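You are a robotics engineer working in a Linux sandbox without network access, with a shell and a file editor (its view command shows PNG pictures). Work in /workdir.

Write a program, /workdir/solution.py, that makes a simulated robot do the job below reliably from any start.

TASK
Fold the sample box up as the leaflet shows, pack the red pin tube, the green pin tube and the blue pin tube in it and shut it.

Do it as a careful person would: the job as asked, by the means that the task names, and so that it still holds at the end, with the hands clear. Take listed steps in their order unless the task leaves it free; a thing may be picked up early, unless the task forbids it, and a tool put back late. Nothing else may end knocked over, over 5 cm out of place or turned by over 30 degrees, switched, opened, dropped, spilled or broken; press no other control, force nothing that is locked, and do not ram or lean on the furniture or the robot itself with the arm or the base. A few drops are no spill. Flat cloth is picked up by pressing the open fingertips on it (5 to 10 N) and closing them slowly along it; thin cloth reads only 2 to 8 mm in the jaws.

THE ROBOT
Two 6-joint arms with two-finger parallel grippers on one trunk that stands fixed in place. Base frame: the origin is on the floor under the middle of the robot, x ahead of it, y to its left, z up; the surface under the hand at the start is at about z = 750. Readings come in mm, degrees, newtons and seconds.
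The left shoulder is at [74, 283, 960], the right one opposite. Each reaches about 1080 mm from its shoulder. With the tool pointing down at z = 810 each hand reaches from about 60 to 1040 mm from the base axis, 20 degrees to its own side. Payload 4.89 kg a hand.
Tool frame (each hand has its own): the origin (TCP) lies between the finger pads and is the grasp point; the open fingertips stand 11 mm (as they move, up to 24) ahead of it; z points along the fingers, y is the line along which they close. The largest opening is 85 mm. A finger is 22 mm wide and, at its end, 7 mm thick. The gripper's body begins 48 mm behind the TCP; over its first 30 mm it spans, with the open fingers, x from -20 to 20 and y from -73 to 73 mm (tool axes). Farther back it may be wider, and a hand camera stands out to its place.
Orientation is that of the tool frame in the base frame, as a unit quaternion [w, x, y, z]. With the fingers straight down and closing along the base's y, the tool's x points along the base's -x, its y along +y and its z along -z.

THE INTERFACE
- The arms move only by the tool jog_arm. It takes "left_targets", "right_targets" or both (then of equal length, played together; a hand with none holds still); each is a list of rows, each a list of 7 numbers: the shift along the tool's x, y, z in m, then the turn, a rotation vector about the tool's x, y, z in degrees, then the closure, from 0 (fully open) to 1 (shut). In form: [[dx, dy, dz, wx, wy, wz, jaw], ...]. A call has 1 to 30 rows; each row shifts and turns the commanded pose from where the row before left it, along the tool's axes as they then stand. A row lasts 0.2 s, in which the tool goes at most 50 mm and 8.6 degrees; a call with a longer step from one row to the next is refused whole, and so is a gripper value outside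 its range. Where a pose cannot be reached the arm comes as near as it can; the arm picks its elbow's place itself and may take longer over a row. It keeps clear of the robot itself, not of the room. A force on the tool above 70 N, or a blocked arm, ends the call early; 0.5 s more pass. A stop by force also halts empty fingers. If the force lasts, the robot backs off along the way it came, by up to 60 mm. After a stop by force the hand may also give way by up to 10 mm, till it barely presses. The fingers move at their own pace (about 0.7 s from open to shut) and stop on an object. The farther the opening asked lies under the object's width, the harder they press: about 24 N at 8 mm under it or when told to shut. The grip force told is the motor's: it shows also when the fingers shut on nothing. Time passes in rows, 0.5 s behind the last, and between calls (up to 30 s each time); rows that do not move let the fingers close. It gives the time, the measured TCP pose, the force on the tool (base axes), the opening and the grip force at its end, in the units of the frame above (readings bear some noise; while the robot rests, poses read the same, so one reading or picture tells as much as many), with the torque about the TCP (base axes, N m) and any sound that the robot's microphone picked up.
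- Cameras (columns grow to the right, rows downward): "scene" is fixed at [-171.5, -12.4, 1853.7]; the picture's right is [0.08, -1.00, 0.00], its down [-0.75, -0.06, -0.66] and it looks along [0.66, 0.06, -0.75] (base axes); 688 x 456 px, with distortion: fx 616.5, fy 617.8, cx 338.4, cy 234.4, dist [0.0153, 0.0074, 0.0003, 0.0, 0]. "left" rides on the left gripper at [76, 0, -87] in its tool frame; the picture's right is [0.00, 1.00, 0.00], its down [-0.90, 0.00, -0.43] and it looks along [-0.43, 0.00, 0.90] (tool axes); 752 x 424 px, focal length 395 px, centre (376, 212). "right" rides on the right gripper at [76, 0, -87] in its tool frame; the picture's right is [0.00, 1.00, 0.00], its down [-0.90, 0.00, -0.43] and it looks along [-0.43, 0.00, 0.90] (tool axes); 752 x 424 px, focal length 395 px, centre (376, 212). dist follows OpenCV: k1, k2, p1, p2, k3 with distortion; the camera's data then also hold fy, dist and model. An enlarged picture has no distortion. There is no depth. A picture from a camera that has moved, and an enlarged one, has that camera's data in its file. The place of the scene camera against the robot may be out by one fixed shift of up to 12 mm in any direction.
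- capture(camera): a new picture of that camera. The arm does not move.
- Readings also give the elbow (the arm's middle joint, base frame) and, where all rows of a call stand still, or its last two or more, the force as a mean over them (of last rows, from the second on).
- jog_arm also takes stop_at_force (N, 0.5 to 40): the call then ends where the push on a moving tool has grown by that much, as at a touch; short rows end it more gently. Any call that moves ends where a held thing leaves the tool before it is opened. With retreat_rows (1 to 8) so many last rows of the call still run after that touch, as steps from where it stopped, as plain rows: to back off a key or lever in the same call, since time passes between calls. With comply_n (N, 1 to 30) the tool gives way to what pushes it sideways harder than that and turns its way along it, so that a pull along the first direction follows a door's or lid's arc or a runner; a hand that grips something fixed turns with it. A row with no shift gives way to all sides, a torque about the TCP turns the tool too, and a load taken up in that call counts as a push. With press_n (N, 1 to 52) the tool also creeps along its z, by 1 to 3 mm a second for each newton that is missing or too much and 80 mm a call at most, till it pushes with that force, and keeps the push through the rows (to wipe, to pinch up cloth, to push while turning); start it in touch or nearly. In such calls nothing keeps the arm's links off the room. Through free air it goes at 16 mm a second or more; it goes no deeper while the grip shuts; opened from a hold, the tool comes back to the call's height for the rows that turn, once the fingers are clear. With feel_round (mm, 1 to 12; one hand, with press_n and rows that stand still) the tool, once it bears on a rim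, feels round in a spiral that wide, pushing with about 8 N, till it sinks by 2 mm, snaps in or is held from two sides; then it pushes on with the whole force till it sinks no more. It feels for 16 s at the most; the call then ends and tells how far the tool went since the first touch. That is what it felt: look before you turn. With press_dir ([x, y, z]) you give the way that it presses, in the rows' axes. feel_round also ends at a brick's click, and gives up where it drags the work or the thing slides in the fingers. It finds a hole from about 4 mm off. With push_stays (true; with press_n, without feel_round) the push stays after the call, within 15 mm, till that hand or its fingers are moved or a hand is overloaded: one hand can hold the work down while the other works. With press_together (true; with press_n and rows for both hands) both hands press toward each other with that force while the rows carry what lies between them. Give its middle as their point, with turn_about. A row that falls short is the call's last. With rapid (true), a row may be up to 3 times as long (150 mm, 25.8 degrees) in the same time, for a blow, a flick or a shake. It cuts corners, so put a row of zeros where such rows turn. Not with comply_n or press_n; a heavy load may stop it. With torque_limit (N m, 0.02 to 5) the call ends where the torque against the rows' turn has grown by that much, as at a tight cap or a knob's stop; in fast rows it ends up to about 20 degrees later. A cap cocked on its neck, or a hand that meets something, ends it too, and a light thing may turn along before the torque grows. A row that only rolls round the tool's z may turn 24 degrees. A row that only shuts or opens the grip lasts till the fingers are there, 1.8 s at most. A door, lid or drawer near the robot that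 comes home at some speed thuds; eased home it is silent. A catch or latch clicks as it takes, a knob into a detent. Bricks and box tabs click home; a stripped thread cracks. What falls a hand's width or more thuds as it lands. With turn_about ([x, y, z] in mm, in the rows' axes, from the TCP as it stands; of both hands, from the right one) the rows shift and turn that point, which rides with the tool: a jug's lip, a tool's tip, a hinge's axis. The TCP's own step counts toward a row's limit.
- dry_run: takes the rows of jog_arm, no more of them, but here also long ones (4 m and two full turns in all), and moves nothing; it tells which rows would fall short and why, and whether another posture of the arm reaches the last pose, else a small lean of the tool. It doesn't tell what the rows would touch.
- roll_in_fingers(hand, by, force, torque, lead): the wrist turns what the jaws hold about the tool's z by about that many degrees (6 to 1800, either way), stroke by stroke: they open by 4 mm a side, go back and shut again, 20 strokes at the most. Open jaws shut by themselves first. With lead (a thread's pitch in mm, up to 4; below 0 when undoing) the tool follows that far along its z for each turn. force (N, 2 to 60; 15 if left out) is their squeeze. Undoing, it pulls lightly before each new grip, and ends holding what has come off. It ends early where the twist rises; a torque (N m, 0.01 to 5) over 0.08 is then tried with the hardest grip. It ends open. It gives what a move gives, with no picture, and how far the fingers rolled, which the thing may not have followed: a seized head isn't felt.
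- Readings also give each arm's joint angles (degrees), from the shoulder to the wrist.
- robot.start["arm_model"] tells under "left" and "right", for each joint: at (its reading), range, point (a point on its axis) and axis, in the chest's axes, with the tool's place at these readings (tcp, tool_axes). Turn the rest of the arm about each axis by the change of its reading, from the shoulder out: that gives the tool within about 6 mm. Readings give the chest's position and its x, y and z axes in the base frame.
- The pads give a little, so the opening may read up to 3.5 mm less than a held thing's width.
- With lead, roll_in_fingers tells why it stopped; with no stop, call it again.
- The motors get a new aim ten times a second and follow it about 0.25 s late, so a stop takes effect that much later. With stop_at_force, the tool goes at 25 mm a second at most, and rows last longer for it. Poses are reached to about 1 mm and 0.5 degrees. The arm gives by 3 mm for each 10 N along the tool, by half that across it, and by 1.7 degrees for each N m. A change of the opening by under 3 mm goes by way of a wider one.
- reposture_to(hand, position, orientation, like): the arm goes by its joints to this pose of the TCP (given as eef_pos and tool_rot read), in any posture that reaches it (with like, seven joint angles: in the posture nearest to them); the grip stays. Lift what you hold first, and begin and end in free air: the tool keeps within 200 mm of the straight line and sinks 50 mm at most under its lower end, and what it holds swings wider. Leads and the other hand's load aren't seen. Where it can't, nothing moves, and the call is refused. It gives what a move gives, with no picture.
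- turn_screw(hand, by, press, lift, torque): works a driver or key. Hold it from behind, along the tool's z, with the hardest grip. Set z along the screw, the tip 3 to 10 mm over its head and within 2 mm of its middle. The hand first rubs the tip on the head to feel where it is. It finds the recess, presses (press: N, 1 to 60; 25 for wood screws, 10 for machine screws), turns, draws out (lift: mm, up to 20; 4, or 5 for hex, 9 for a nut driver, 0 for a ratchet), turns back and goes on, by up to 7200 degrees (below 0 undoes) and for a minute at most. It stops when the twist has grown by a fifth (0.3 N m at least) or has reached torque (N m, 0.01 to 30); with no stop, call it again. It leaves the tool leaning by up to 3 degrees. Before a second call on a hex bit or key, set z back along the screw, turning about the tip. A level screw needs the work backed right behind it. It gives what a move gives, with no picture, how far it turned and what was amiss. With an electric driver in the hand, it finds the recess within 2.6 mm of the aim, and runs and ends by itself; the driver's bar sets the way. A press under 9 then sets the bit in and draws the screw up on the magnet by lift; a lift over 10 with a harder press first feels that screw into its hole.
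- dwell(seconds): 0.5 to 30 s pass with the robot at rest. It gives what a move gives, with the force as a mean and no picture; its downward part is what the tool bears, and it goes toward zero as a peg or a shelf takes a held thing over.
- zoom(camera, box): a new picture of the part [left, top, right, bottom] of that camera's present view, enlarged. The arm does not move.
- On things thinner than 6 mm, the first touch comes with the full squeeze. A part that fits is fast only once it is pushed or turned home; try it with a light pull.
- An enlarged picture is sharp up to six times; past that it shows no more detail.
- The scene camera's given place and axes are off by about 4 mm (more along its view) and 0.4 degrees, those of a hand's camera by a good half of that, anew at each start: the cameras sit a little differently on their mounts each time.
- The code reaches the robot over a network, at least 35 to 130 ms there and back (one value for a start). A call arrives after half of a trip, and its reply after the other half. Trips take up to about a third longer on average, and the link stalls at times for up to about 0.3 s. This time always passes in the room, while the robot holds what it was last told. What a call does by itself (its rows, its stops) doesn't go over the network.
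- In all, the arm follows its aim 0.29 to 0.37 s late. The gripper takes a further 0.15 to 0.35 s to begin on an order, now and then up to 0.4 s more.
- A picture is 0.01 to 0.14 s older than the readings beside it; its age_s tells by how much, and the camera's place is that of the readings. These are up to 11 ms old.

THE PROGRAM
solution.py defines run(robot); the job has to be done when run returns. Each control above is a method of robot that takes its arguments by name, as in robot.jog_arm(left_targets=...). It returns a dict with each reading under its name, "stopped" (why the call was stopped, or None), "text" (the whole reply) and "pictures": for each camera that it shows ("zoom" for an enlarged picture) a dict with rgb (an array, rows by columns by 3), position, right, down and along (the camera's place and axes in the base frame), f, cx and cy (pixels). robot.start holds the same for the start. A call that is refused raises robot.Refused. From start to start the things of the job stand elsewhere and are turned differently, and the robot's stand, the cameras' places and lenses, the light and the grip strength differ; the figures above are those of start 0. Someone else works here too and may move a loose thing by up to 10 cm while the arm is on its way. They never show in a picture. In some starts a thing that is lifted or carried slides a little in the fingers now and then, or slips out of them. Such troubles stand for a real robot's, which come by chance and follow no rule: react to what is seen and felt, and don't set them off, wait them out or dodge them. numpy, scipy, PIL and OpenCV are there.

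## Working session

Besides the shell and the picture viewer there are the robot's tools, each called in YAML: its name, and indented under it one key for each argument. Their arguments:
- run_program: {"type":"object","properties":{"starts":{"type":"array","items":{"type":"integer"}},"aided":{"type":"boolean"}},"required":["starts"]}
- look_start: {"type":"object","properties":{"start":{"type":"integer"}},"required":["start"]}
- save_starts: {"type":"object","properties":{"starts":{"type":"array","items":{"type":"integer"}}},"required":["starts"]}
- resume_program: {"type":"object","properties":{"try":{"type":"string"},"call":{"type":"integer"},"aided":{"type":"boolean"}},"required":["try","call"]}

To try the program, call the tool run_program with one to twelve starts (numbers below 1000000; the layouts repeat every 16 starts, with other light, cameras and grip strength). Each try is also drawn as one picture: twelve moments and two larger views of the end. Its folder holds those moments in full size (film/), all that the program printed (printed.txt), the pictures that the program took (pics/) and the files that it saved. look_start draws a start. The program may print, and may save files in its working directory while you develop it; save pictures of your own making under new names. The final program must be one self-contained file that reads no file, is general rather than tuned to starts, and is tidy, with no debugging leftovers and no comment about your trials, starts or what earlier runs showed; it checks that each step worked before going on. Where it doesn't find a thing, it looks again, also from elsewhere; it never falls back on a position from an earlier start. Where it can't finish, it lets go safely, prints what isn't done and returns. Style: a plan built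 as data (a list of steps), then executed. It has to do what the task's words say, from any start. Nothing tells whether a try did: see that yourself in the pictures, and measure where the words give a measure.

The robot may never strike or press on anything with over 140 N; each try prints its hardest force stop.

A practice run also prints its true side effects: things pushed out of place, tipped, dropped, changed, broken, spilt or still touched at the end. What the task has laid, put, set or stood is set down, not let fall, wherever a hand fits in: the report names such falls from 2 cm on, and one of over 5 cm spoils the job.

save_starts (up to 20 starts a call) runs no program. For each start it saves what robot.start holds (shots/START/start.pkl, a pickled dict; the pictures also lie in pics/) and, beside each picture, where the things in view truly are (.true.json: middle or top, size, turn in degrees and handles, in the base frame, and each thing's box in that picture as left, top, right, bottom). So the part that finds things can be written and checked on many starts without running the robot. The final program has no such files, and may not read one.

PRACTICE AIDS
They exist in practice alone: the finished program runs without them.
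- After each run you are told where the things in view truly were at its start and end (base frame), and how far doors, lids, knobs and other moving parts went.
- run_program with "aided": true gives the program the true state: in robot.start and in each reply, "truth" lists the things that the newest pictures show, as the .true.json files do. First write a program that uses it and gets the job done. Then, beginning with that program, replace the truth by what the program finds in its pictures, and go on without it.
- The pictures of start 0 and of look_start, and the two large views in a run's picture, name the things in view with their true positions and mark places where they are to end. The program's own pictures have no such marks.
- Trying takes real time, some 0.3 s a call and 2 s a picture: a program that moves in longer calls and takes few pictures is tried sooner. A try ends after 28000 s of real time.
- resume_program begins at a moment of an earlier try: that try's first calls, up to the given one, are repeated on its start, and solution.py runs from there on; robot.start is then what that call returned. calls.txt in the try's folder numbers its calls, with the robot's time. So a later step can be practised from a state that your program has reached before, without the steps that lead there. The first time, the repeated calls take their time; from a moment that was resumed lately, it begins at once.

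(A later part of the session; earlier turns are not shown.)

run_program:
  starts: [0,1,2,3,4,5]
  aided: true

```text
start 0: the program ran to its end; ended at 1029 s after 440 calls; force stops 0; side effects: sample tube on the floor; sample tube was dropped, not set down; picture: runs/050_start0/film.png
truly, at the start (base frame, mm): sample box middle [769.0, 74.0, 751.0], turned -62.0 degrees; red pin tube middle [454.0, -95.0, 760.0], turned 59.0 degrees; sample box inside top [771.0, 75.0, 753.0], turned -62.0 degrees; green pin tube middle [482.0, 82.0, 760.0], turned -156.0 degrees; blue pin tube middle [621.0, -139.0, 760.0], turned -85.0 degrees; sample box left back ear middle [781.0, 211.0, 751.0], turned to 0.0 degrees (shut 90.0, open 0.0); sample box left side middle [715.0, 176.0, 751.0], turned to 0.0 degrees (shut 90.0, open 0.0); sample box right front ear middle [756.0, -64.0, 751.0], turned to 0.0 degrees (shut 90.0, open 0.0); sample box left lid wing middle [851.0, 237.0, 751.0], turned to 0.0 degrees (shut 90.0, open 0.0); sample box inner wall middle [663.0, 17.0, 751.0], turned to 0.0 degrees (shut 90.0, open 0.0); sample box left front ear middle [647.0, 140.0, 751.0], turned to 0.0 degrees (shut 90.0, open 0.0); sample box wall top middle [683.0, 28.0, 751.0], turned to -0.0 degrees (shut 90.0, open 0.0); sample box front wall middle [702.0, 38.0, 751.0], turned to -0.0 degrees (shut 90.0, open 0.0); sample box back wall middle [836.0, 110.0, 751.0], turned to -0.0 degrees (shut 90.0, open 0.0); sample box right side middle [824.0, -28.0, 751.0], turned to 0.0 degrees (shut 90.0, open 0.0); sample box lid middle [898.0, 143.0, 751.0], turned to -0.0 degrees (shut 90.0, open 0.0)
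truly, at the end (base frame, mm): sample box middle [690.0, 133.0, 751.0], turned -51.0 degrees; red pin tube middle [675.0, 122.0, 763.0], turned 129.0 degrees; sample box inside top [691.0, 134.0, 753.0], turned -51.0 degrees; green pin tube middle [380.0, 273.0, 10.0], turned 12.0 degrees; blue pin tube middle [621.0, -139.0, 760.0], turned -85.0 degrees; sample box left side middle [629.0, 209.0, 771.0], turned to 88.6 degrees (shut 90.0, open 0.0); sample box left back ear middle [683.0, 225.0, 771.0], turned to 91.9 degrees (shut 90.0, open 0.0)
truly, parts that move: sample box left back ear turns from 90 (shut) to 0 (open) degrees: 0 at the start, -19 to 166.5 on the way, 91.9 at the end; sample box left side turns from 90 (shut) to 0 (open) degrees: 0 at the start, 0 to 142.5 on the way, 88.6 at the end; sample box right front ear turns from 90 (shut) to 0 (open) degrees: 0 at the start, -15 to 151.2 on the way, 89.5 at the end; sample box left lid wing turns from 90 (shut) to 0 (open) degrees: 0 at the start, 0 to 0 on the way, 0 at the end; sample box inner wall turns from 90 (shut) to 0 (open) degrees: 0 at the start, 0 to 109.1 on the way, 96.2 at the end; sample box left front ear turns from 90 (shut) to 0 (open) degrees: 0 at the start, -19.1 to 151.4 on the way, 89.5 at the end; sample box wall top turns from 90 (shut) to 0 (open) degrees: -0 at the start, -0 to 87.9 on the way, 82.6 at the end; sample box front wall turns from 90 (shut) to 0 (open) degrees: -0 at the start, -0.1 to 90.2 on the way, 89.2 at the end

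start 1: the program ran to its end; ended at 1091 s after 401 calls; force stops 0; side effects: none; picture: runs/050_start1/film.png
truly, at the start (base frame, mm): sample box middle [801.0, 71.0, 751.0], turned -40.0 degrees; red pin tube middle [547.0, 14.0, 760.0], turned -136.0 degrees; sample box inside top [802.0, 72.0, 753.0], turned -40.0 degrees; green pin tube middle [614.0, -153.0, 760.0], turned 61.0 degrees; blue pin tube middle [589.0, -57.0, 760.0], turned -137.0 degrees; sample box left lid wing middle [817.0, 252.0, 751.0], turned to 0.0 degrees (shut 90.0, open 0.0); sample box left back ear middle [761.0, 203.0, 751.0], turned to 0.0 degrees (shut 90.0, open 0.0); sample box left side middle [712.0, 146.0, 751.0], turned to 0.0 degrees (shut 90.0, open 0.0); sample box inner wall middle [723.0, -21.0, 751.0], turned to 0.0 degrees (shut 90.0, open 0.0); sample box lid middle [895.0, 182.0, 751.0], turned to -0.0 degrees (shut 90.0, open 0.0); sample box back wall middle [850.0, 128.0, 751.0], turned to -0.0 degrees (shut 90.0, open 0.0); leaflet middle [937.0, -124.0, 883.0], turned -137.0 degrees; sample box left front ear middle [663.0, 87.0, 751.0], turned to 0.0 degrees (shut 90.0, open 0.0); sample box lid flap middle [938.0, 232.0, 751.0], turned to 0.0 degrees (shut 90.0, open 0.0); sample box wall top middle [737.0, -4.0, 751.0], turned to -0.0 degrees (shut 90.0, open 0.0); sample box right front ear middle [839.0, -63.0, 751.0], turned to 0.0 degrees (shut 90.0, open 0.0)
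truly, at the end (base frame, mm): sample box middle [698.0, 125.0, 751.0], turned -46.0 degrees; red pin tube middle [684.0, 107.0, 763.0], turned 134.0 degrees; sample box inside top [699.0, 126.0, 753.0], turned -46.0 degrees; green pin tube middle [704.0, 130.0, 763.0], turned 134.0 degrees; blue pin tube middle [633.0, -148.0, 760.0], turned 132.0 degrees; sample box left side middle [631.0, 195.0, 771.0], turned to 88.8 degrees (shut 90.0, open 0.0); sample box left back ear middle [684.0, 216.0, 771.0], turned to 90.3 degrees (shut 90.0, open 0.0)
truly, parts that move: sample box left lid wing turns from 90 (shut) to 0 (open) degrees: 0 at the start, 0 to 0 on the way, 0 at the end; sample box left back ear turns from 90 (shut) to 0 (open) degrees: 0 at the start, -26.8 to 162.7 on the way, 90.3 at the end; sample box left side turns from 90 (shut) to 0 (open) degrees: 0 at the start, 0 to 145.4 on the way, 88.8 at the end; sample box inner wall turns from 90 (shut) to 0 (open) degrees: 0 at the start, 0 to 123.3 on the way, 93.1 at the end; sample box lid turns from 90 (shut) to 0 (open) degrees: -0 at the start, -0.1 to -0 on the way, -0 at the end; sample box back wall turns from 90 (shut) to 0 (open) degrees: -0 at the start, -0.1 to 0.5 on the way, 0.1 at the end; sample box left front ear turns from 90 (shut) to 0 (open) degrees: 0 at the start, -26.8 to 152.3 on the way, 89.5 at the end; sample box lid flap turns from 90 (shut) to 0 (open) degrees: 0 at the start, 0 to 0 on the way, -0 at the end

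start 2: the program ran to its end; ended at 968 s after 332 calls; force stops 0; side effects: sample box on the floor; picture: runs/050_start2/film.png
truly, at the start (base frame, mm): sample box middle [774.0, 191.0, 751.0], turned -92.0 degrees; red pin tube middle [644.0, -185.0, 760.0], turned -102.0 degrees; sample box inside top [776.0, 191.0, 753.0], turned -92.0 degrees; green pin tube middle [721.0, -77.0, 760.0], turned -87.0 degrees; blue pin tube middle [833.0, -149.0, 760.0], turned 14.0 degrees; sample box inner wall middle [654.0, 195.0, 751.0], turned to 0.0 degrees (shut 90.0, open 0.0); sample box wall top middle [676.0, 194.0, 751.0], turned to -0.0 degrees (shut 90.0, open 0.0); sample box front wall middle [698.0, 194.0, 751.0], turned to -0.0 degrees (shut 90.0, open 0.0); sample box left front ear middle [701.0, 309.0, 751.0], turned to 0.0 degrees (shut 90.0, open 0.0); sample box right front ear middle [693.0, 78.0, 751.0], turned to 0.0 degrees (shut 90.0, open 0.0); sample box left side middle [778.0, 307.0, 751.0], turned to 0.0 degrees (shut 90.0, open 0.0); sample box right side middle [770.0, 76.0, 751.0], turned to 0.0 degrees (shut 90.0, open 0.0); sample box back wall middle [850.0, 189.0, 751.0], turned to -0.0 degrees (shut 90.0, open 0.0); sample box left back ear middle [853.0, 304.0, 751.0], turned to 0.0 degrees (shut 90.0, open 0.0)
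truly, at the end (base frame, mm): sample box middle [297.0, -700.0, 1.0], turned -28.0 degrees; red pin tube middle [644.0, -185.0, 760.0], turned -102.0 degrees; sample box inside top [298.0, -698.0, 3.0], turned -28.0 degrees; green pin tube middle [769.0, -217.0, 760.0], turned 179.0 degrees; blue pin tube middle [833.0, -149.0, 760.0], turned 14.0 degrees
truly, parts that move: sample box inner wall turns from 90 (shut) to 0 (open) degrees: 0 at the start, 0 to 124.3 on the way, 105.3 at the end; sample box wall top turns from 90 (shut) to 0 (open) degrees: -0 at the start, -0 to 58.7 on the way, 43.8 at the end; sample box front wall turns from 90 (shut) to 0 (open) degrees: -0 at the start, -0 to 90.8 on the way, 87.1 at the end; sample box left front ear turns from 90 (shut) to 0 (open) degrees: 0 at the start, -13.6 to 153.5 on the way, 89.2 at the end; sample box right front ear turns from 90 (shut) to 0 (open) degrees: 0 at the start, -12 to 152.8 on the way, 89.2 at the end; sample box left side turns from 90 (shut) to 0 (open) degrees: 0 at the start, 0 to 140.7 on the way, 86.9 at the end; sample box right side turns from 90 (shut) to 0 (open) degrees: 0 at the start, 0 to 139.9 on the way, 86.9 at the end; sample box back wall turns from 90 (shut) to 0 (open) degrees: -0 at the start, -0.6 to 2 on the way, 0.3 at the end

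start 3: the program ran to its end; ended at 1288 s after 450 calls; force stops 0; side effects: none; picture: runs/050_start3/film.png
truly, at the start (base frame, mm): sample box middle [769.0, 234.0, 751.0], turned 62.0 degrees; red pin tube middle [628.0, -8.0, 760.0], turned 48.0 degrees; sample box inside top [767.0, 235.0, 753.0], turned 62.0 degrees; green pin tube middle [490.0, -59.0, 760.0], turned -59.0 degrees; blue pin tube middle [438.0, 95.0, 760.0], turned -150.0 degrees; leaflet middle [827.0, -80.0, 883.0], turned -139.0 degrees; sample box right lid wing middle [689.0, 398.0, 751.0], turned to 0.0 degrees (shut 90.0, open 0.0); sample box lid flap middle [582.0, 335.0, 751.0], turned to -0.0 degrees (shut 90.0, open 0.0); sample box lid middle [640.0, 304.0, 751.0], turned to -0.0 degrees (shut 90.0, open 0.0); sample box right back ear middle [758.0, 371.0, 751.0], turned to 0.0 degrees (shut 90.0, open 0.0); sample box back wall middle [702.0, 270.0, 751.0], turned to -0.0 degrees (shut 90.0, open 0.0); sample box left lid wing middle [588.0, 212.0, 751.0], turned to 0.0 degrees (shut 90.0, open 0.0); sample box left side middle [714.0, 132.0, 751.0], turned to 0.0 degrees (shut 90.0, open 0.0); sample box left front ear middle [781.0, 96.0, 751.0], turned to 0.0 degrees (shut 90.0, open 0.0); sample box right side middle [824.0, 335.0, 751.0], turned to 0.0 degrees (shut 90.0, open 0.0); sample box left back ear middle [648.0, 168.0, 751.0], turned to 0.0 degrees (shut 90.0, open 0.0)
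truly, at the end (base frame, mm): sample box inside top [542.0, 108.0, 753.0], turned -49.0 degrees; sample box left lid wing middle [485.0, 179.0, 772.0], turned to 94.5 degrees (shut 90.0, open 0.0); sample box left side middle [477.0, 180.0, 771.0], turned to 89.9 degrees (shut 90.0, open 0.0); sample box lid middle [546.0, 112.0, 786.0], turned to 96.7 degrees (shut 90.0, open 0.0); sample box back wall middle [584.0, 145.0, 771.0], turned to 87.0 degrees (shut 90.0, open 0.0); sample box wall top middle [500.0, 72.0, 790.0], turned to 84.5 degrees (shut 90.0, open 0.0)
truly, parts that move: sample box right lid wing turns from 90 (shut) to 0 (open) degrees: 0 at the start, 0 to 168.9 on the way, 92.6 at the end; sample box lid flap turns from 90 (shut) to 0 (open) degrees: -0 at the start, -0 to 105.4 on the way, 82.6 at the end; sample box lid turns from 90 (shut) to 0 (open) degrees: -0 at the start, -0.1 to 96.8 on the way, 96.7 at the end; sample box right back ear turns from 90 (shut) to 0 (open) degrees: 0 at the start, -17.6 to 168.1 on the way, 89.3 at the end; sample box back wall turns from 90 (shut) to 0 (open) degrees: -0 at the start, -0.1 to 90.8 on the way, 87 at the end; sample box left lid wing turns from 90 (shut) to 0 (open) degrees: 0 at the start, 0 to 171 on the way, 94.5 at the end; sample box left side turns from 90 (shut) to 0 (open) degrees: 0 at the start, 0 to 143.5 on the way, 89.9 at the end; sample box left front ear turns from 90 (shut) to 0 (open) degrees: 0 at the start, -21.7 to 149.9 on the way, 89.5 at the end

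start 4: the program ran to its end; ended at 985 s after 332 calls; force stops 0; side effects: none; picture: runs/050_start4/film.png
truly, at the start (base frame, mm): sample box middle [830.0, 74.0, 751.0], turned 42.0 degrees; red pin tube middle [544.0, -13.0, 760.0], turned -76.0 degrees; sample box inside top [829.0, 75.0, 753.0], turned 42.0 degrees; green pin tube middle [695.0, -208.0, 760.0], turned 88.0 degrees; blue pin tube middle [659.0, -96.0, 760.0], turned -127.0 degrees; sample box lid flap middle [688.0, 232.0, 751.0], turned to 0.0 degrees (shut 90.0, open 0.0); sample box left lid wing middle [652.0, 113.0, 751.0], turned to 0.0 degrees (shut 90.0, open 0.0); sample box lid middle [732.0, 182.0, 751.0], turned to -0.0 degrees (shut 90.0, open 0.0); sample box left back ear middle [694.0, 52.0, 751.0], turned to 0.0 degrees (shut 90.0, open 0.0); sample box right lid wing middle [809.0, 255.0, 751.0], turned to 0.0 degrees (shut 90.0, open 0.0); sample box back wall middle [779.0, 130.0, 751.0], turned to -0.0 degrees (shut 90.0, open 0.0); sample box left side middle [744.0, -4.0, 751.0], turned to 0.0 degrees (shut 90.0, open 0.0); sample box left front ear middle [795.0, -61.0, 751.0], turned to 0.0 degrees (shut 90.0, open 0.0); sample box right back ear middle [866.0, 206.0, 751.0], turned to 0.0 degrees (shut 90.0, open 0.0)
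truly, at the end (base frame, mm): sample box middle [698.0, 138.0, 751.0], turned -46.0 degrees; red pin tube middle [495.0, -58.0, 760.0], turned -45.0 degrees; sample box inside top [699.0, 139.0, 753.0], turned -46.0 degrees; green pin tube middle [695.0, -208.0, 760.0], turned 88.0 degrees; blue pin tube middle [591.0, -85.0, 760.0], turned -45.0 degrees; sample box left side middle [630.0, 208.0, 771.0], turned to 85.2 degrees (shut 90.0, open 0.0); sample box left front ear middle [606.0, 153.0, 772.0], turned to 84.7 degrees (shut 90.0, open 0.0); sample box left back ear middle [683.0, 230.0, 772.0], turned to 90.8 degrees (shut 90.0, open 0.0)
truly, parts that move: sample box lid flap turns from 90 (shut) to 0 (open) degrees: 0 at the start, 0 to 0 on the way, 0 at the end; sample box left lid wing turns from 90 (shut) to 0 (open) degrees: 0 at the start, 0 to 0 on the way, -0 at the end; sample box lid turns from 90 (shut) to 0 (open) degrees: -0 at the start, -0.2 to -0 on the way, -0.1 at the end; sample box left back ear turns from 90 (shut) to 0 (open) degrees: 0 at the start, -18.5 to 164.3 on the way, 90.8 at the end; sample box right lid wing turns from 90 (shut) to 0 (open) degrees: 0 at the start, 0 to 0.1 on the way, 0.1 at the end; sample box back wall turns from 90 (shut) to 0 (open) degrees: -0 at the start, -0 to 1.4 on the way, 0.2 at the end; sample box left side turns from 90 (shut) to 0 (open) degrees: 0 at the start, 0 to 142.4 on the way, 85.2 at the end; sample box left front ear turns from 90 (shut) to 0 (open) degrees: 0 at the start, -18.5 to 153.3 on the way, 84.7 at the end

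start 5: the program ran to its end; ended at 1431 s after 508 calls; force stops 0; side effects: none; picture: runs/050_start5/film.png
truly, at the start (base frame, mm): sample box middle [696.0, 151.0, 751.0], turned -46.0 degrees; red pin tube middle [465.0, 55.0, 760.0], turned -128.0 degrees; sample box inside top [698.0, 152.0, 753.0], turned -46.0 degrees; green pin tube middle [546.0, -125.0, 760.0], turned 149.0 degrees; blue pin tube middle [572.0, -50.0, 760.0], turned -54.0 degrees; sample box left side middle [616.0, 234.0, 751.0], turned to 0.0 degrees (shut 90.0, open 0.0); sample box left back ear middle [671.0, 286.0, 751.0], turned to 0.0 degrees (shut 90.0, open 0.0); sample box left front ear middle [561.0, 181.0, 751.0], turned to 0.0 degrees (shut 90.0, open 0.0); sample box left lid wing middle [731.0, 330.0, 751.0], turned to 0.0 degrees (shut 90.0, open 0.0); sample box back wall middle [751.0, 203.0, 751.0], turned to -0.0 degrees (shut 90.0, open 0.0); sample box front wall middle [642.0, 98.0, 751.0], turned to -0.0 degrees (shut 90.0, open 0.0); sample box wall top middle [625.0, 83.0, 751.0], turned to -0.0 degrees (shut 90.0, open 0.0); sample box inner wall middle [610.0, 68.0, 751.0], turned to 0.0 degrees (shut 90.0, open 0.0); sample box lid middle [802.0, 252.0, 751.0], turned to -0.0 degrees (shut 90.0, open 0.0); sample box lid flap middle [850.0, 297.0, 751.0], turned to 0.0 degrees (shut 90.0, open 0.0); sample box right front ear middle [721.0, 14.0, 751.0], turned to 0.0 degrees (shut 90.0, open 0.0)
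truly, at the end (base frame, mm): sample box inside top [581.0, 58.0, 753.0], turned -44.0 degrees; sample box left side middle [510.0, 124.0, 771.0], turned to 89.9 degrees (shut 90.0, open 0.0); sample box left lid wing middle [518.0, 124.0, 772.0], turned to 94.0 degrees (shut 90.0, open 0.0)
truly, parts that move: sample box left side turns from 90 (shut) to 0 (open) degrees: 0 at the start, 0 to 143.2 on the way, 89.9 at the end; sample box left back ear turns from 90 (shut) to 0 (open) degrees: 0 at the start, -20.9 to 165.8 on the way, 89.5 at the end; sample box left front ear turns from 90 (shut) to 0 (open) degrees: 0 at the start, -20.9 to 152.6 on the way, 89.5 at the end; sample box left lid wing turns from 90 (shut) to 0 (open) degrees: 0 at the start, 0 to 170 on the way, 94 at the end; sample box back wall turns from 90 (shut) to 0 (open) degrees: -0 at the start, -0.2 to 90.8 on the way, 87 at the end; sample box front wall turns from 90 (shut) to 0 (open) degrees: -0 at the start, -0.1 to 90.7 on the way, 89.2 at the end; sample box wall top turns from 90 (shut) to 0 (open) degrees: -0 at the start, -0 to 87.7 on the way, 82.8 at the end; sample box inner wall turns from 90 (shut) to 0 (open) degrees: 0 at the start, 0 to 123.8 on the way, 96.1 at the end
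```

```bash
cd /workdir/dev; ./sm '050*'; ./l 050_start5
```

```text
050_start0 t1021 FAIL at pack the green pin tube [52 lay blank within reach x2 the green tube is not found] [290 pack green pin tube x5 the green tube is not found; the green tube is not found; the green tube is not found; the green tube is not found; the green tube is not found]
050_start1 t1083 FAIL at pack the blue pin tube [51 lay blank within reach x2] [321 pack blue pin tube x5 no free way for the right hand; no free way for the right hand; no free way for the right hand; no free way for the right hand; no free way for the right hand]
050_start2 t953 FAIL at roll the front wall over the e [51 lay blank within reach x2] [231 roll front wall over e x8 unrec6 the left hand found nothing to press on; the box is not recognised; the box is not where it was; the box is not recognised]
050_start3 t1275 ok [44 lay blank within reach x2] [389 shut lid with its wing x2]
050_start4 t972 FAIL at roll the front wall over the e [65 lay blank within reach x2] [252 roll front wall over e x4]
050_start5 t1417 ok [196 roll front wall over e x2] [243 pack red pin tube x2] [281 pack green pin tube x2 the box is not where it was] [319 pack blue pin tube x4 a tube met something on its way down; the left hand met something on its way down; the left hand met something on its way down]
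## 1 find the blank, the leaflet and the tubes
 look 20 t50 [695.6 151.7 -46.3] err [-0.4 0.7 -0.3] 
 look 24 t56 [695.7 151.6 -46.2] err [-0.3 0.6 -0.2] 
## 24 feel how far the table reaches
 ! 27 stopped in row 5 (left hand): the force on the tool changed by as much as was asked; the commanded pose now li [[0.8, -0.8, 0.6], [-0.2, 0.7, 0.6]]
 look 34 t78 [695.7 151.7 -46.2] err [-0.3 0.7 -0.2] 
## 34 fold up the first side
 cast 50 left [39 -0 4] lean 0 15
 cast 46 right [-39 0 4] lean 120 15
 cast 50 left [39 -0 4] lean 0 15
 look 54 t150 [698.4 150 -46 ] LS86 LFE-10 LBE-8 cpu3.2 err [-0.6 1 0 ] 
## 54 lay the blank within reach of both hands
## 54 fold up the second side
 cast 45 right [-39 0 4] lean 120 15
 look 76 t234 [699.5 149.8 -46 ] RS86 RFE-6 RBE-10 LS86 LFE-10 LBE-8 cpu2.5 err [-0.5 0.8 0 ] 
## 76 fold in the right front ear
 cast 45 right [-40 25 5] lean 100 27
 look 95 t282 [699.7 149.8 -46 ] RS84 RFE82 RBE-10 LS86 LFE-10 LBE-8 cpu1.7 err [-0.3 0.8 -0 ] 
## 95 fold in the right back ear
 cast 42 left [-40 -25 6] lean -100 40
 look 111 t331 [699.8 149.6 -46 ] RS82 RFE82 RBE94 LS86 LFE-10 LBE-8 cpu1.8 err [-0.2 0.6 0 ] 
## 111 fold in the left front ear
 cast 17 left [40 -25 4] lean 0 15
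 look 127 t374 [699.9 149.9 -46 ] RS82 RFE82 RBE94 LS82 LFE84 LBE-8 cpu1.7 err [-1.1 0.9 0 ] 
## 127 fold in the left back ear
 cast 35 left [40 -25 4] lean 0 15
 look 143 t415 [700.4 150 -46 ] RS82 RFE82 RBE94 LS78 LFE84 LBE90 cpu1.4 err [-0.6 1 0 ] 
## 143 straighten the left side
 cast 50 left [40 -0 4] lean 0 15
 look 159 t456 [701.5 150.2 -45.9] RS82 RFE82 RBE94 LS85 LFE86 LBE92 cpu3.1 err [-0.5 1.2 0.1] 
## 159 straighten the right side
 cast 50 right [-40 -0 4] lean 120 15
 look 178 t511 [701.4 150.5 -45.9] RS88 RFE82 RBE92 LS85 LFE86 LBE92 cpu3.3 err [-0.6 1.5 0.1] 
## 178 stand the front wall up
 cast 50 right [-0 15 4] lean 40 15
 look 196 t574 [703.9 151.2 -46.7] FW32 WT21 IW20 RS88 RFE82 RBE92 LS85 LFE86 LBE92 cpu4.4 err [-0.1 1.2 0.3] WT5(+16) IW36(-17)
## 196 roll the front wall over the ears and lock its tabs
 cast 16 right [-25 46 6] lean 120 40
 look 215 t642 [705.2 151.6 -46.5] FW51 WT32 IW60 RS88 RFE82 RBE92 LS85 LFE86 LBE92 cpu4.6 err [0.2 0.6 0.5] WT23(+9) IW72(-11)
 cast 16 right [-25 46 6] lean 120 40
 ! 225 stopped in row 7 (right hand): the held thing left the tool; the commanded pose is now the measured one [[-2.3, 0.0, 5.9], [-0.1, -1.6, 1.2]]
 > 231 heard: click, click
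 look 243 t728 [707.1 152.8 -46.3] FW92 WT99 IW78 RS88 RFE82 RBE92 LS85 LFE86 LBE92 cpu2.6 err [0.1 0.8 -0.3] WT86(+13) IW93(-15) RFE90(-7)
## 243 pack the red pin tube
 tube 245 red [463.1 54.8 750 ] 52 in box [-97.6 -244.2] ('err', ([1.4, -1.4, 10 ]), (0.1))
 tube 257 red [689.7 145.1 753 ] 134 in box [-6.5 -17.9] ('err', ([-2.4, 0.6, 10 ]), (-0.2))
 look 261 t769 [707.3 152.7 -46.3] FW92 WT99 IW78 RS88 RFE82 RBE92 LS85 LFE86 LBE92 err [0.3 0.7 -0.3] WT86(+13) IW93(-15) RFE90(-7)
 tube 263 red [689.7 145 753 ] 134 in box [-6.6 -18 ] ('err', ([-2.3, 0.5, 10 ]), (-0.2))
 tube 275 red [693.7 138 753 ] 134 in box [1.2 -20 ] ('err', ([-2.4, 0.4, 10 ]), (-0.2))
 look 281 t807 [707.4 152.7 -46.3] FW92 WT99 IW78 RS88 RFE82 RBE92 LS85 LFE86 LBE92 err [0.4 0.7 -0.3] WT86(+13) IW93(-15) RFE90(-7)
## 281 pack the green pin tube
 tube 284 green [542.2 -123.4 750 ] -31 in box [85.6 -310.1] ('err', ([4 , 0.5, 10 ]), (0.3))
 > 289 right hand out of reach, approached as far as the arm can: row 9 (row 9: the arm would meet the other arm; short by 19.0 mm and 1.0 degrees)
pack the green pin tube: the box is not where it was
 > 293 left hand out of reach, approached as far as the arm can: row 5 (row 5: the arm would meet the other arm; short by 5.0 mm and 0.0 degrees)
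 look 299 t850 [707.2 152.7 -46.3] FW92 WT99 IW78 RS88 RFE82 RBE92 LS85 LFE86 LBE92 err [0.2 0.7 -0.3] WT86(+13) IW93(-15) RFE90(-7)
 tube 301 green [542.6 -123.1 750 ] -31 in box [85.8 -309.5] ('err', ([3.9, 0.1, 10 ]), (0.3))
 ! 309 stopped in row 9 (left hand): the force on the tool changed by as much as was asked; the commanded pose now li [[0.1, -0.1, 1.4], [-0.4, 0.0, -1.1]]
 tube 313 green [714 158.3 753 ] -46 in box [0.6 8.7] ('err', ([3.7, 0.6, 10 ]), (-0.2))
 look 319 t893 [707.4 152.7 -46.3] FW92 WT99 IW78 RS88 RFE82 RBE92 LS85 LFE86 LBE92 err [0.4 0.7 -0.3] WT86(+13) IW93(-15) RFE90(-7)
## 319 pack the blue pin tube
 tube 322 blue [569.6 -47.5 750 ] 126 in box [49.7 -237.9] ('err', ([-3.5, -0.4, 10 ]), (0.3))
 ! 330 stopped in row 9 (left hand): the force on the tool changed by as much as was asked; the commanded pose now li [[-0.7, 0.0, 1.2], [-0.5, 0.6, -0.7]]
pack the blue pin tube: a tube met something on its way down
 ! 331 stopped in row 3 (left hand): the force on the tool changed by as much as was asked; the commanded pose now li [[0.1, 0.5, 0.9], [0.1, -0.1, 0.3]]
 look 338 t937 [707.4 152.8 -46.3] FW92 WT99 IW78 RS88 RFE82 RBE92 LS85 LFE86 LBE92 err [0.4 0.8 -0.3] WT86(+13) IW93(-15) RFE90(-7)
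 tube 347 blue [732.7 176.7 753 ] 134 in box [0.2 34.8] ('err', ([-2.8, -0.5, 10 ]), (0.0))
 ! 349 stopped in row 6 (left hand): the force on the tool changed by as much as was asked; the commanded pose now li [[0.1, -0.3, 2.2], [0.1, -0.2, 0.8]]
pack the blue pin tube: the left hand met something on its way down
 look 355 t976 [707.4 152.9 -46.3] FW92 WT99 IW78 RS88 RFE82 RBE92 LS85 LFE86 LBE92 err [0.4 0.9 -0.3] WT86(+13) IW93(-15) RFE90(-7)
 tube 357 blue [732.6 176.6 753 ] 134 in box [0.2 34.6] ('err', ([-2.8, -0.6, 10 ]), (-0.2))
 ! 359 stopped in row 6 (left hand): the force on the tool changed by as much as was asked; the commanded pose now li [[-0.2, 0.9, 0.9], [0.5, -0.4, 0.1]]
pack the blue pin tube: the left hand met something on its way down
 look 365 t995 [707.6 152.8 -46.3] FW92 WT99 IW78 RS88 RFE82 RBE92 LS85 LFE86 LBE92 err [0.6 0.8 -0.3] WT86(+13) IW93(-15) RFE90(-7)
 tube 367 blue [732.5 176.6 753 ] 134 in box [-0.1 34.4] ('err', ([-2.9, -0.7, 10 ]), (-0.2))
 tube 378 blue [732.9 177.4 753 ] 134 in box [-0.3 35.3] ('err', ([-2.4, -0.5, 10 ]), (-0.1))
 look 383 t1027 [707.3 152.8 -46.3] FW92 WT99 IW78 RS88 RFE82 RBE92 LS85 LFE86 LBE92 err [0.3 0.8 -0.3] WT86(+13) IW93(-15) RFE90(-7)
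## 383 bring the lid within reach of both hands
 look 395 t1060 [575.6 60.2 -44.5] FW92 WT99 IW78 RS88 RFE82 RBE92 LS85 LFE86 LBE92 err [-0.4 1.2 0.5] WT84(+15) IW95(-17) RFE90(-7)
## 395 fold up the left wing
 cast 46 left [30 155 4] lean -60 15
 look 418 t1129 [578.5 58.8 -44.4] FW92 WT99 IW78 RS88 RFE82 RBE92 LS85 LFE86 LBE92 LW95 cpu1.8 err [-0.5 0.8 -0.4] WT84(+15) IW95(-17) RFE90(-7)
## 418 fold up the right wing
 cast 45 right [-30 155 4] lean -120 15
 look 440 t1199 [579.1 58.7 -44.5] FW92 WT99 IW78 RS88 RFE82 RBE92 RW98 LS85 LFE86 LBE92 LW95 cpu1.2 err [0.1 0.7 -0.5] WT84(+16) IW95(-17) RFE90(-7)
## 440 fold up the flap
 cast 42 left [-0 125 6] lean -100 40
 look 458 t1261 [579.3 58.9 -44.5] FW92 WT99 IW78 F54 RS88 RFE82 RBE92 RW98 LS85 LFE86 LBE92 LW95 cpu2.2 err [0.3 0.9 0.5] WT84(+16) IW95(-17) RFE90(-7)
## 458 raise the lid
 cast 36 left [0 -53 44] lean -80 40
 look 477 t1325 [579.6 58.7 -44.4] FW92 WT99 IW78 BW45 L27 F42 RS88 RFE82 RBE92 RW102 LS85 LFE86 LBE92 LW95 cpu6.9 err [-0.4 0.7 -0.4] WT84(+16) IW95(-17) L21(+6) F52(-10) RFE90(-7) RW95(+6)
## 477 shut the lid with its wings and flap inside
 cast 42 left [-0 -53 44] lean -120 40
 look 506 t1417 [579.2 57.5 -44.3] FW92 WT99 IW78 BW88 L90 F108 RS88 RFE82 RBE92 RW76 LS85 LFE86 LBE92 LW100 cpu6.5 err [0.2 0.5 -0.3] WT83(+16) IW96(-18) L97(-6) F83(+25) RFE90(-7) RW95(-19) LS90(-5)
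```

```bash
cd /workdir/dev; ./l 050_start0 "lay the blank" "fold up the second"; ./f 050_start2 "stand the front" | head -50; ./f 050_start4 "stand the front"; cat v4.py; cat data.py
```

```text
 
## 52 lay the blank within reach of both hands
 tube 54 green [480.8 79.9 750 ] 24 in box [-144.8 -252.4] ('err', ([1.9, 1.5, 10 ]), (0.2))
 > 61 heard: thud, thud
lay the blank within reach of both hands: the green tube is not found
 look 89 t213 [771.7 71.4 -61.8] LS86 LFE-10 LBE-8 err [0.7 -0.6 0.2] 
 look 102 t244 [679 132 -50.2] LS86 LFE-10 LBE-8 err [1 0 -0.2] 
## 102 

## 208 stand the front wall up
 cast 50 right [0 15 4] lean 20 15
 look 231 t663 [695.4 113.7 -0.9] FW30 WT31 IW14 cpu3.9 err [-0.6 1.7 0.1] FW34(-4) WT3(+28) IW39(-26)(+4)
## 231 roll the front wall over the ears and lock its tabs
 cast 13 right [-25 46 6] lean 120 40
 look 250 t722 [696.1 114 -0.8] FW57 WT6 IW65 cpu4.2 err [0.1 1 0.2] FW51(+6) WT17(-11) IW72(-7)
 cast 13 right [-25 46 6] lean 120 40
 look 270 t785 [698.1 115.3 -0.4] FW57 WT6 IW65 cpu3.3 err [-0.9 1.3 -0.4] FW52(+6) WT14(-8) IW72(-7)(+5)
 cast 13 right [-25 46 6] lean 120 40
 ! 280 stopped in row 5 (right hand): the held thing left the tool; the commanded pose is now the measured one [[-1.8, -1.4, 5], [0.1, -1.2,
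 > 283 left hand out of reach, approached as far as the arm can: row 29 (row 29: the arm would meet the other arm; short by 31 mm and 3 degr
 > 284 left hand out of reach, approached as far as the arm can: row 1 (row 1: the arm would meet the other arm; short by 32 mm and 3 degree
 > 285 left hand out of reach, approached as far as the arm can: row 1 (row 1: the arm would meet the other arm; short by 4 mm and 0 degrees
roll the front wall over the ears and lock its tabs: the left hand found nothing to press on
 > 287 left hand out of reach, approached as far as the arm can: row 3 (row 3: the arm would meet the other arm; short by 4 mm and 0 degrees
 > 292 heard: thud, thud
 look 296 t860 False [698.7 115.5 -0.4] FW90 WT90 IW90 cpu6.5 err [41.7 95.5 27.6] 
 look 301 t873 False [698.7 115.5 -0.4] FW90 WT90 IW90 cpu6.9 err [41.7 95.5 27.6] 
 look 306 t888 False [698.7 115.5 -0.4] FW90 WT90 IW90 cpu7.5 err [41.7 95.5 27.6] 
roll the front wall over the ears and lock its tabs: the box is not recognised
 cast 12 right [-25 46 6] lean 120 40
roll the front wall over the ears and lock its tabs: the box is not where it was
 look 319 t925 False [698.7 115.5 -0.4] FW90 WT90 IW90 cpu5.3 err [41.7 95.5 27.6] 
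 look 324 t937 False [698.7 115.5 -0.4] FW90 WT90 IW90 cpu6 err [41.7 95.5 27.6] 
 look 330 t953 False [698.7 115.5 -0.4] FW90 WT90 IW90 cpu6 err [41.7 95.5 27.6] 
roll the front wall over the ears and lock its tabs: the box is not recognised

## 230 stand the front wall up
 cast 50 right [-0 15 4] lean 40 15
 look 252 t708 [693.2 137.1 -46.2] FW33 WT15 IW27 cpu3.7 err [1.2 2.1 -0.2] WT3(+12) IW38(-11)
## 252 roll the front wall over the ears and lock its tabs
 cast 16 right [-25 46 6] lean 120 40
 ! 261 stopped in row 27 (right hand): the held thing left the tool; the commanded pose is now the measured one [[1.4, 1.8, 2.8], [-1.6, -2.
 look 272 t772 [694.2 137.1 -46.1] FW51 WT28 IW64 cpu2.8 err [1.2 2.1 -0.1] WT20(+8) IW72(-7)
 cast 16 right [-25 46 6] lean 120 40
 look 291 t837 [696.5 137.8 -45.9] FW52 WT12 IW75 cpu3.4 err [1.5 1.8 0.1] 
 cast 16 right [-25 46 6] lean 120 40
 look 310 t904 [697.9 138.4 -45.9] FW52 WT9 IW80 cpu3.4 err [1.9 1.4 0.1] WT17(-7) IW72(+9)
 cast 16 right [-25 46 6] lean 120 40
 look 330 t972 [700 139.9 -45.8] FW51 WT17 IW73 cpu3.9 err [2 1.9 0.2] 
LAST=[0,0]
exec(open('/workdir/dev/data.py').read())
for r in sys.argv[1:]:
    out=[]
    for s in shots(r):
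        if not s['why'].startswith('inspect'): continue
        p=pic(s)
        cs=[c for c in COLOURS if c+' pin tube' in s['fresh']]
        if not cs: out.append('-'); continue
        c=min(cs,key=lambda c:np.linalg.norm(s['aim'][s['hand']][:2,3]-s['truth'][c+' pin tube']['centre'][:2])) if 'aim' in s else cs[0]
        t=s['truth'][c+' pin tube']; x=find_tube(p,c,t['centre'][2]-10)
        if not x: out.append(c+' none'); continue
        e=seen_from(x[0],t['centre']); cam=seen_from(x[0],p.camera[:3,3])[0]
        out.append(f"{c[0]}{s['hand'][0]}{'B' if t['centre'][2]>761 else ''} c{cam:.0f} {e[0]:.1f},{e[1]:.1f} e{LAST[0]:.1f} d{LAST[1]:.1f}")
    print(r,' | '.join(out))
import pickle,glob,sys,os,re,time
exec(''.join(open(f'/workdir/src/p{i}.py').read()+'\n' for i in range(1,6)))
np.set_printoptions(precision=1, suppress=True, linewidth=200)
SHORT=lambda n:''.join(w[0] for w in n.split()).upper()
def brief(a): return ' '.join(f'{SHORT(n)}{v:.0f}' for n,v in a.items() if abs(v)>1.5)
def shots(run):
    d=glob.glob('/workdir/runs/'+run)[0]; D=pickle.load(open(d+'/data.pkl','rb'))
    fs=sorted((f for f in glob.glob(d+'/pics/*.png') if re.search('(left|right).png',f)),key=lambda f:int(os.path.basename(f).split('_')[0]))
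    fs=[f for f in fs if not os.path.basename(f).startswith('000')][-len(D['shots']):]
    assert [s['hand'] for s in D['shots']]==[f.split('_')[-1][:-4] for f in fs],run
    for s,f in zip(D['shots'],fs): s['file']=f; s['mounts']=D['mounts']; s['run']=os.path.basename(d)
    return D['shots']
def pic(s):
    m=s['nominal']
    return Picture(s['hand'],dict(position=m[:3,3],along=m[:3,2],right=m[:3,0],f=s['focal'],cx=s['centre'][0]+.5,cy=s['centre'][1]+.5,rgb=cv2.imread(s['file'])[...,::-1]),s['mounts'],s['spheres'])
def true_box(s):
    t=s['truth']; b=t['sample box']
    return FLAT.at((*b['centre'][:2],b['yaw'])).folded({n:t[n]['now'] for n in PANELS if n in t and 'now' in t[n]})
def looks(run):
    S=[s for s in shots(run) if s['why'].startswith('look')]
    return list(zip(S[::2],S[1::2]))
def crop(p,box,s,draw=False,size=(400,300),sc=1.6):
    im=cv2.imread(s['file']); c=p.project(box.frame[:3,3]+box.frame[:3,1]*40+UP*20)
    M=np.array([[sc,0,size[0]/2-sc*c[0]],[0,sc,size[1]/2-sc*c[1]]]); im=cv2.warpAffine(im,M,size,flags=cv2.INTER_CUBIC)
    im=(255*(im/255.)**.8).astype(np.uint8)
    if draw:
        for f in box.faces()[1::2]: cv2.polylines(im,[np.int32((p.project(f)*sc+M[:,2])*16)],True,(0,255,0),1,cv2.LINE_AA,4)
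    cv2.putText(im,f"{s['run']} {s['call']}",(3,12),0,.4,(0,255,255)); return im
def sheet(ims,c=4):
    while len(ims)%c: ims.append(ims[0]*0)
    cv2.imwrite('/workdir/dev/v.png',np.vstack([np.hstack(ims[i:i+c]) for i in range(0,len(ims),c)]))
```

```bash
cd /workdir/runs; ls 050_start4 050_start4/film; sed -n '250,272p' 050_start4/calls.txt | cut -c1-200; sed -n '52,64p' 050_start0/calls.txt | cut -c1-200; cat ../dev/show.py; cat ../dev/x1.py
```

```text
050_start4:
calls.txt
data.pkl
film
film.png
log.txt
pics
printed.txt
solution.py

050_start4/film:
00_0s.png
01_49s.png
02_78s.png
03_118s.png
04_180s.png
05_229s.png
06_319s.png
07_410s.png
08_570s.png
09_786s.png
10_879s.png
11_985s.png
250 708.5 s jog_arm
251 708.6 s capture
252 708.8 s capture
253 717.1 s jog_arm
254 721.6 s jog_arm
255 723.9 s jog_arm
256 725.8 s jog_arm
257 728.6 s jog_arm
258 728.8 s capture
259 733.1 s jog_arm
260 734.8 s jog_arm
261 740.7 s jog_arm
262 746.5 s jog_arm
263 748.8 s jog_arm
264 751.0 s jog_arm
265 752.5 s jog_arm
266 758.7 s jog_arm
267 763.3 s jog_arm
268 768.4 s jog_arm
269 770.3 s jog_arm
270 772.3 s jog_arm
271 772.4 s capture
272 772.5 s capture
52 141.7 s capture
53 148.8 s jog_arm
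54 148.8 s capture
55 151.3 s jog_arm
56 153.4 s jog_arm
57 155.1 s jog_arm
58 156.9 s jog_arm
59 159.8 s jog_arm
60 162.4 s jog_arm
61 163.9 s jog_arm
62 165.8 s jog_arm
63 168.4 s jog_arm
64 168.4 s capture
import sys,glob,cv2,numpy as np,os
d=sorted(glob.glob('/workdir/runs/*'))[-1]
args=sys.argv[1:]
if args and args[0].isdigit() and len(args[0])==3: d=glob.glob(f'/workdir/runs/{args.pop(0)}_*')[0]
print(d)
pat=args[0] if args else 'zoom'
fs=sorted(glob.glob(f'{d}/pics/*{pat}.png'))
if len(args)>1: fs=eval('np.array(fs)['+args[1]+']').tolist()
if fs:
    n=len(fs); c=1 if n==1 else 2 if n<=4 else 3 if n<=9 else 4; w={1:752,2:600,3:480,4:400}[c]
    ims=[]
    for f in fs:
        i=cv2.imread(f); i=cv2.resize((255*(i/255.)**0.75).astype(np.uint8),(w,int(w*.62)),interpolation=cv2.INTER_AREA); cv2.putText(i,os.path.basename(f)[:-4],(5,15),0,.5,(0,255,255),1); ims.append(i)
    while len(ims)%c: ims.append(ims[0]*0)
    cv2.imwrite('/workdir/dev/v.png',np.vstack([np.hstack(ims[i:i+c]) for i in range(0,len(ims),c)]))

_bp=build_plan
def build_plan(job): return [s._replace(tries=1) for s in _bp(job)]
```

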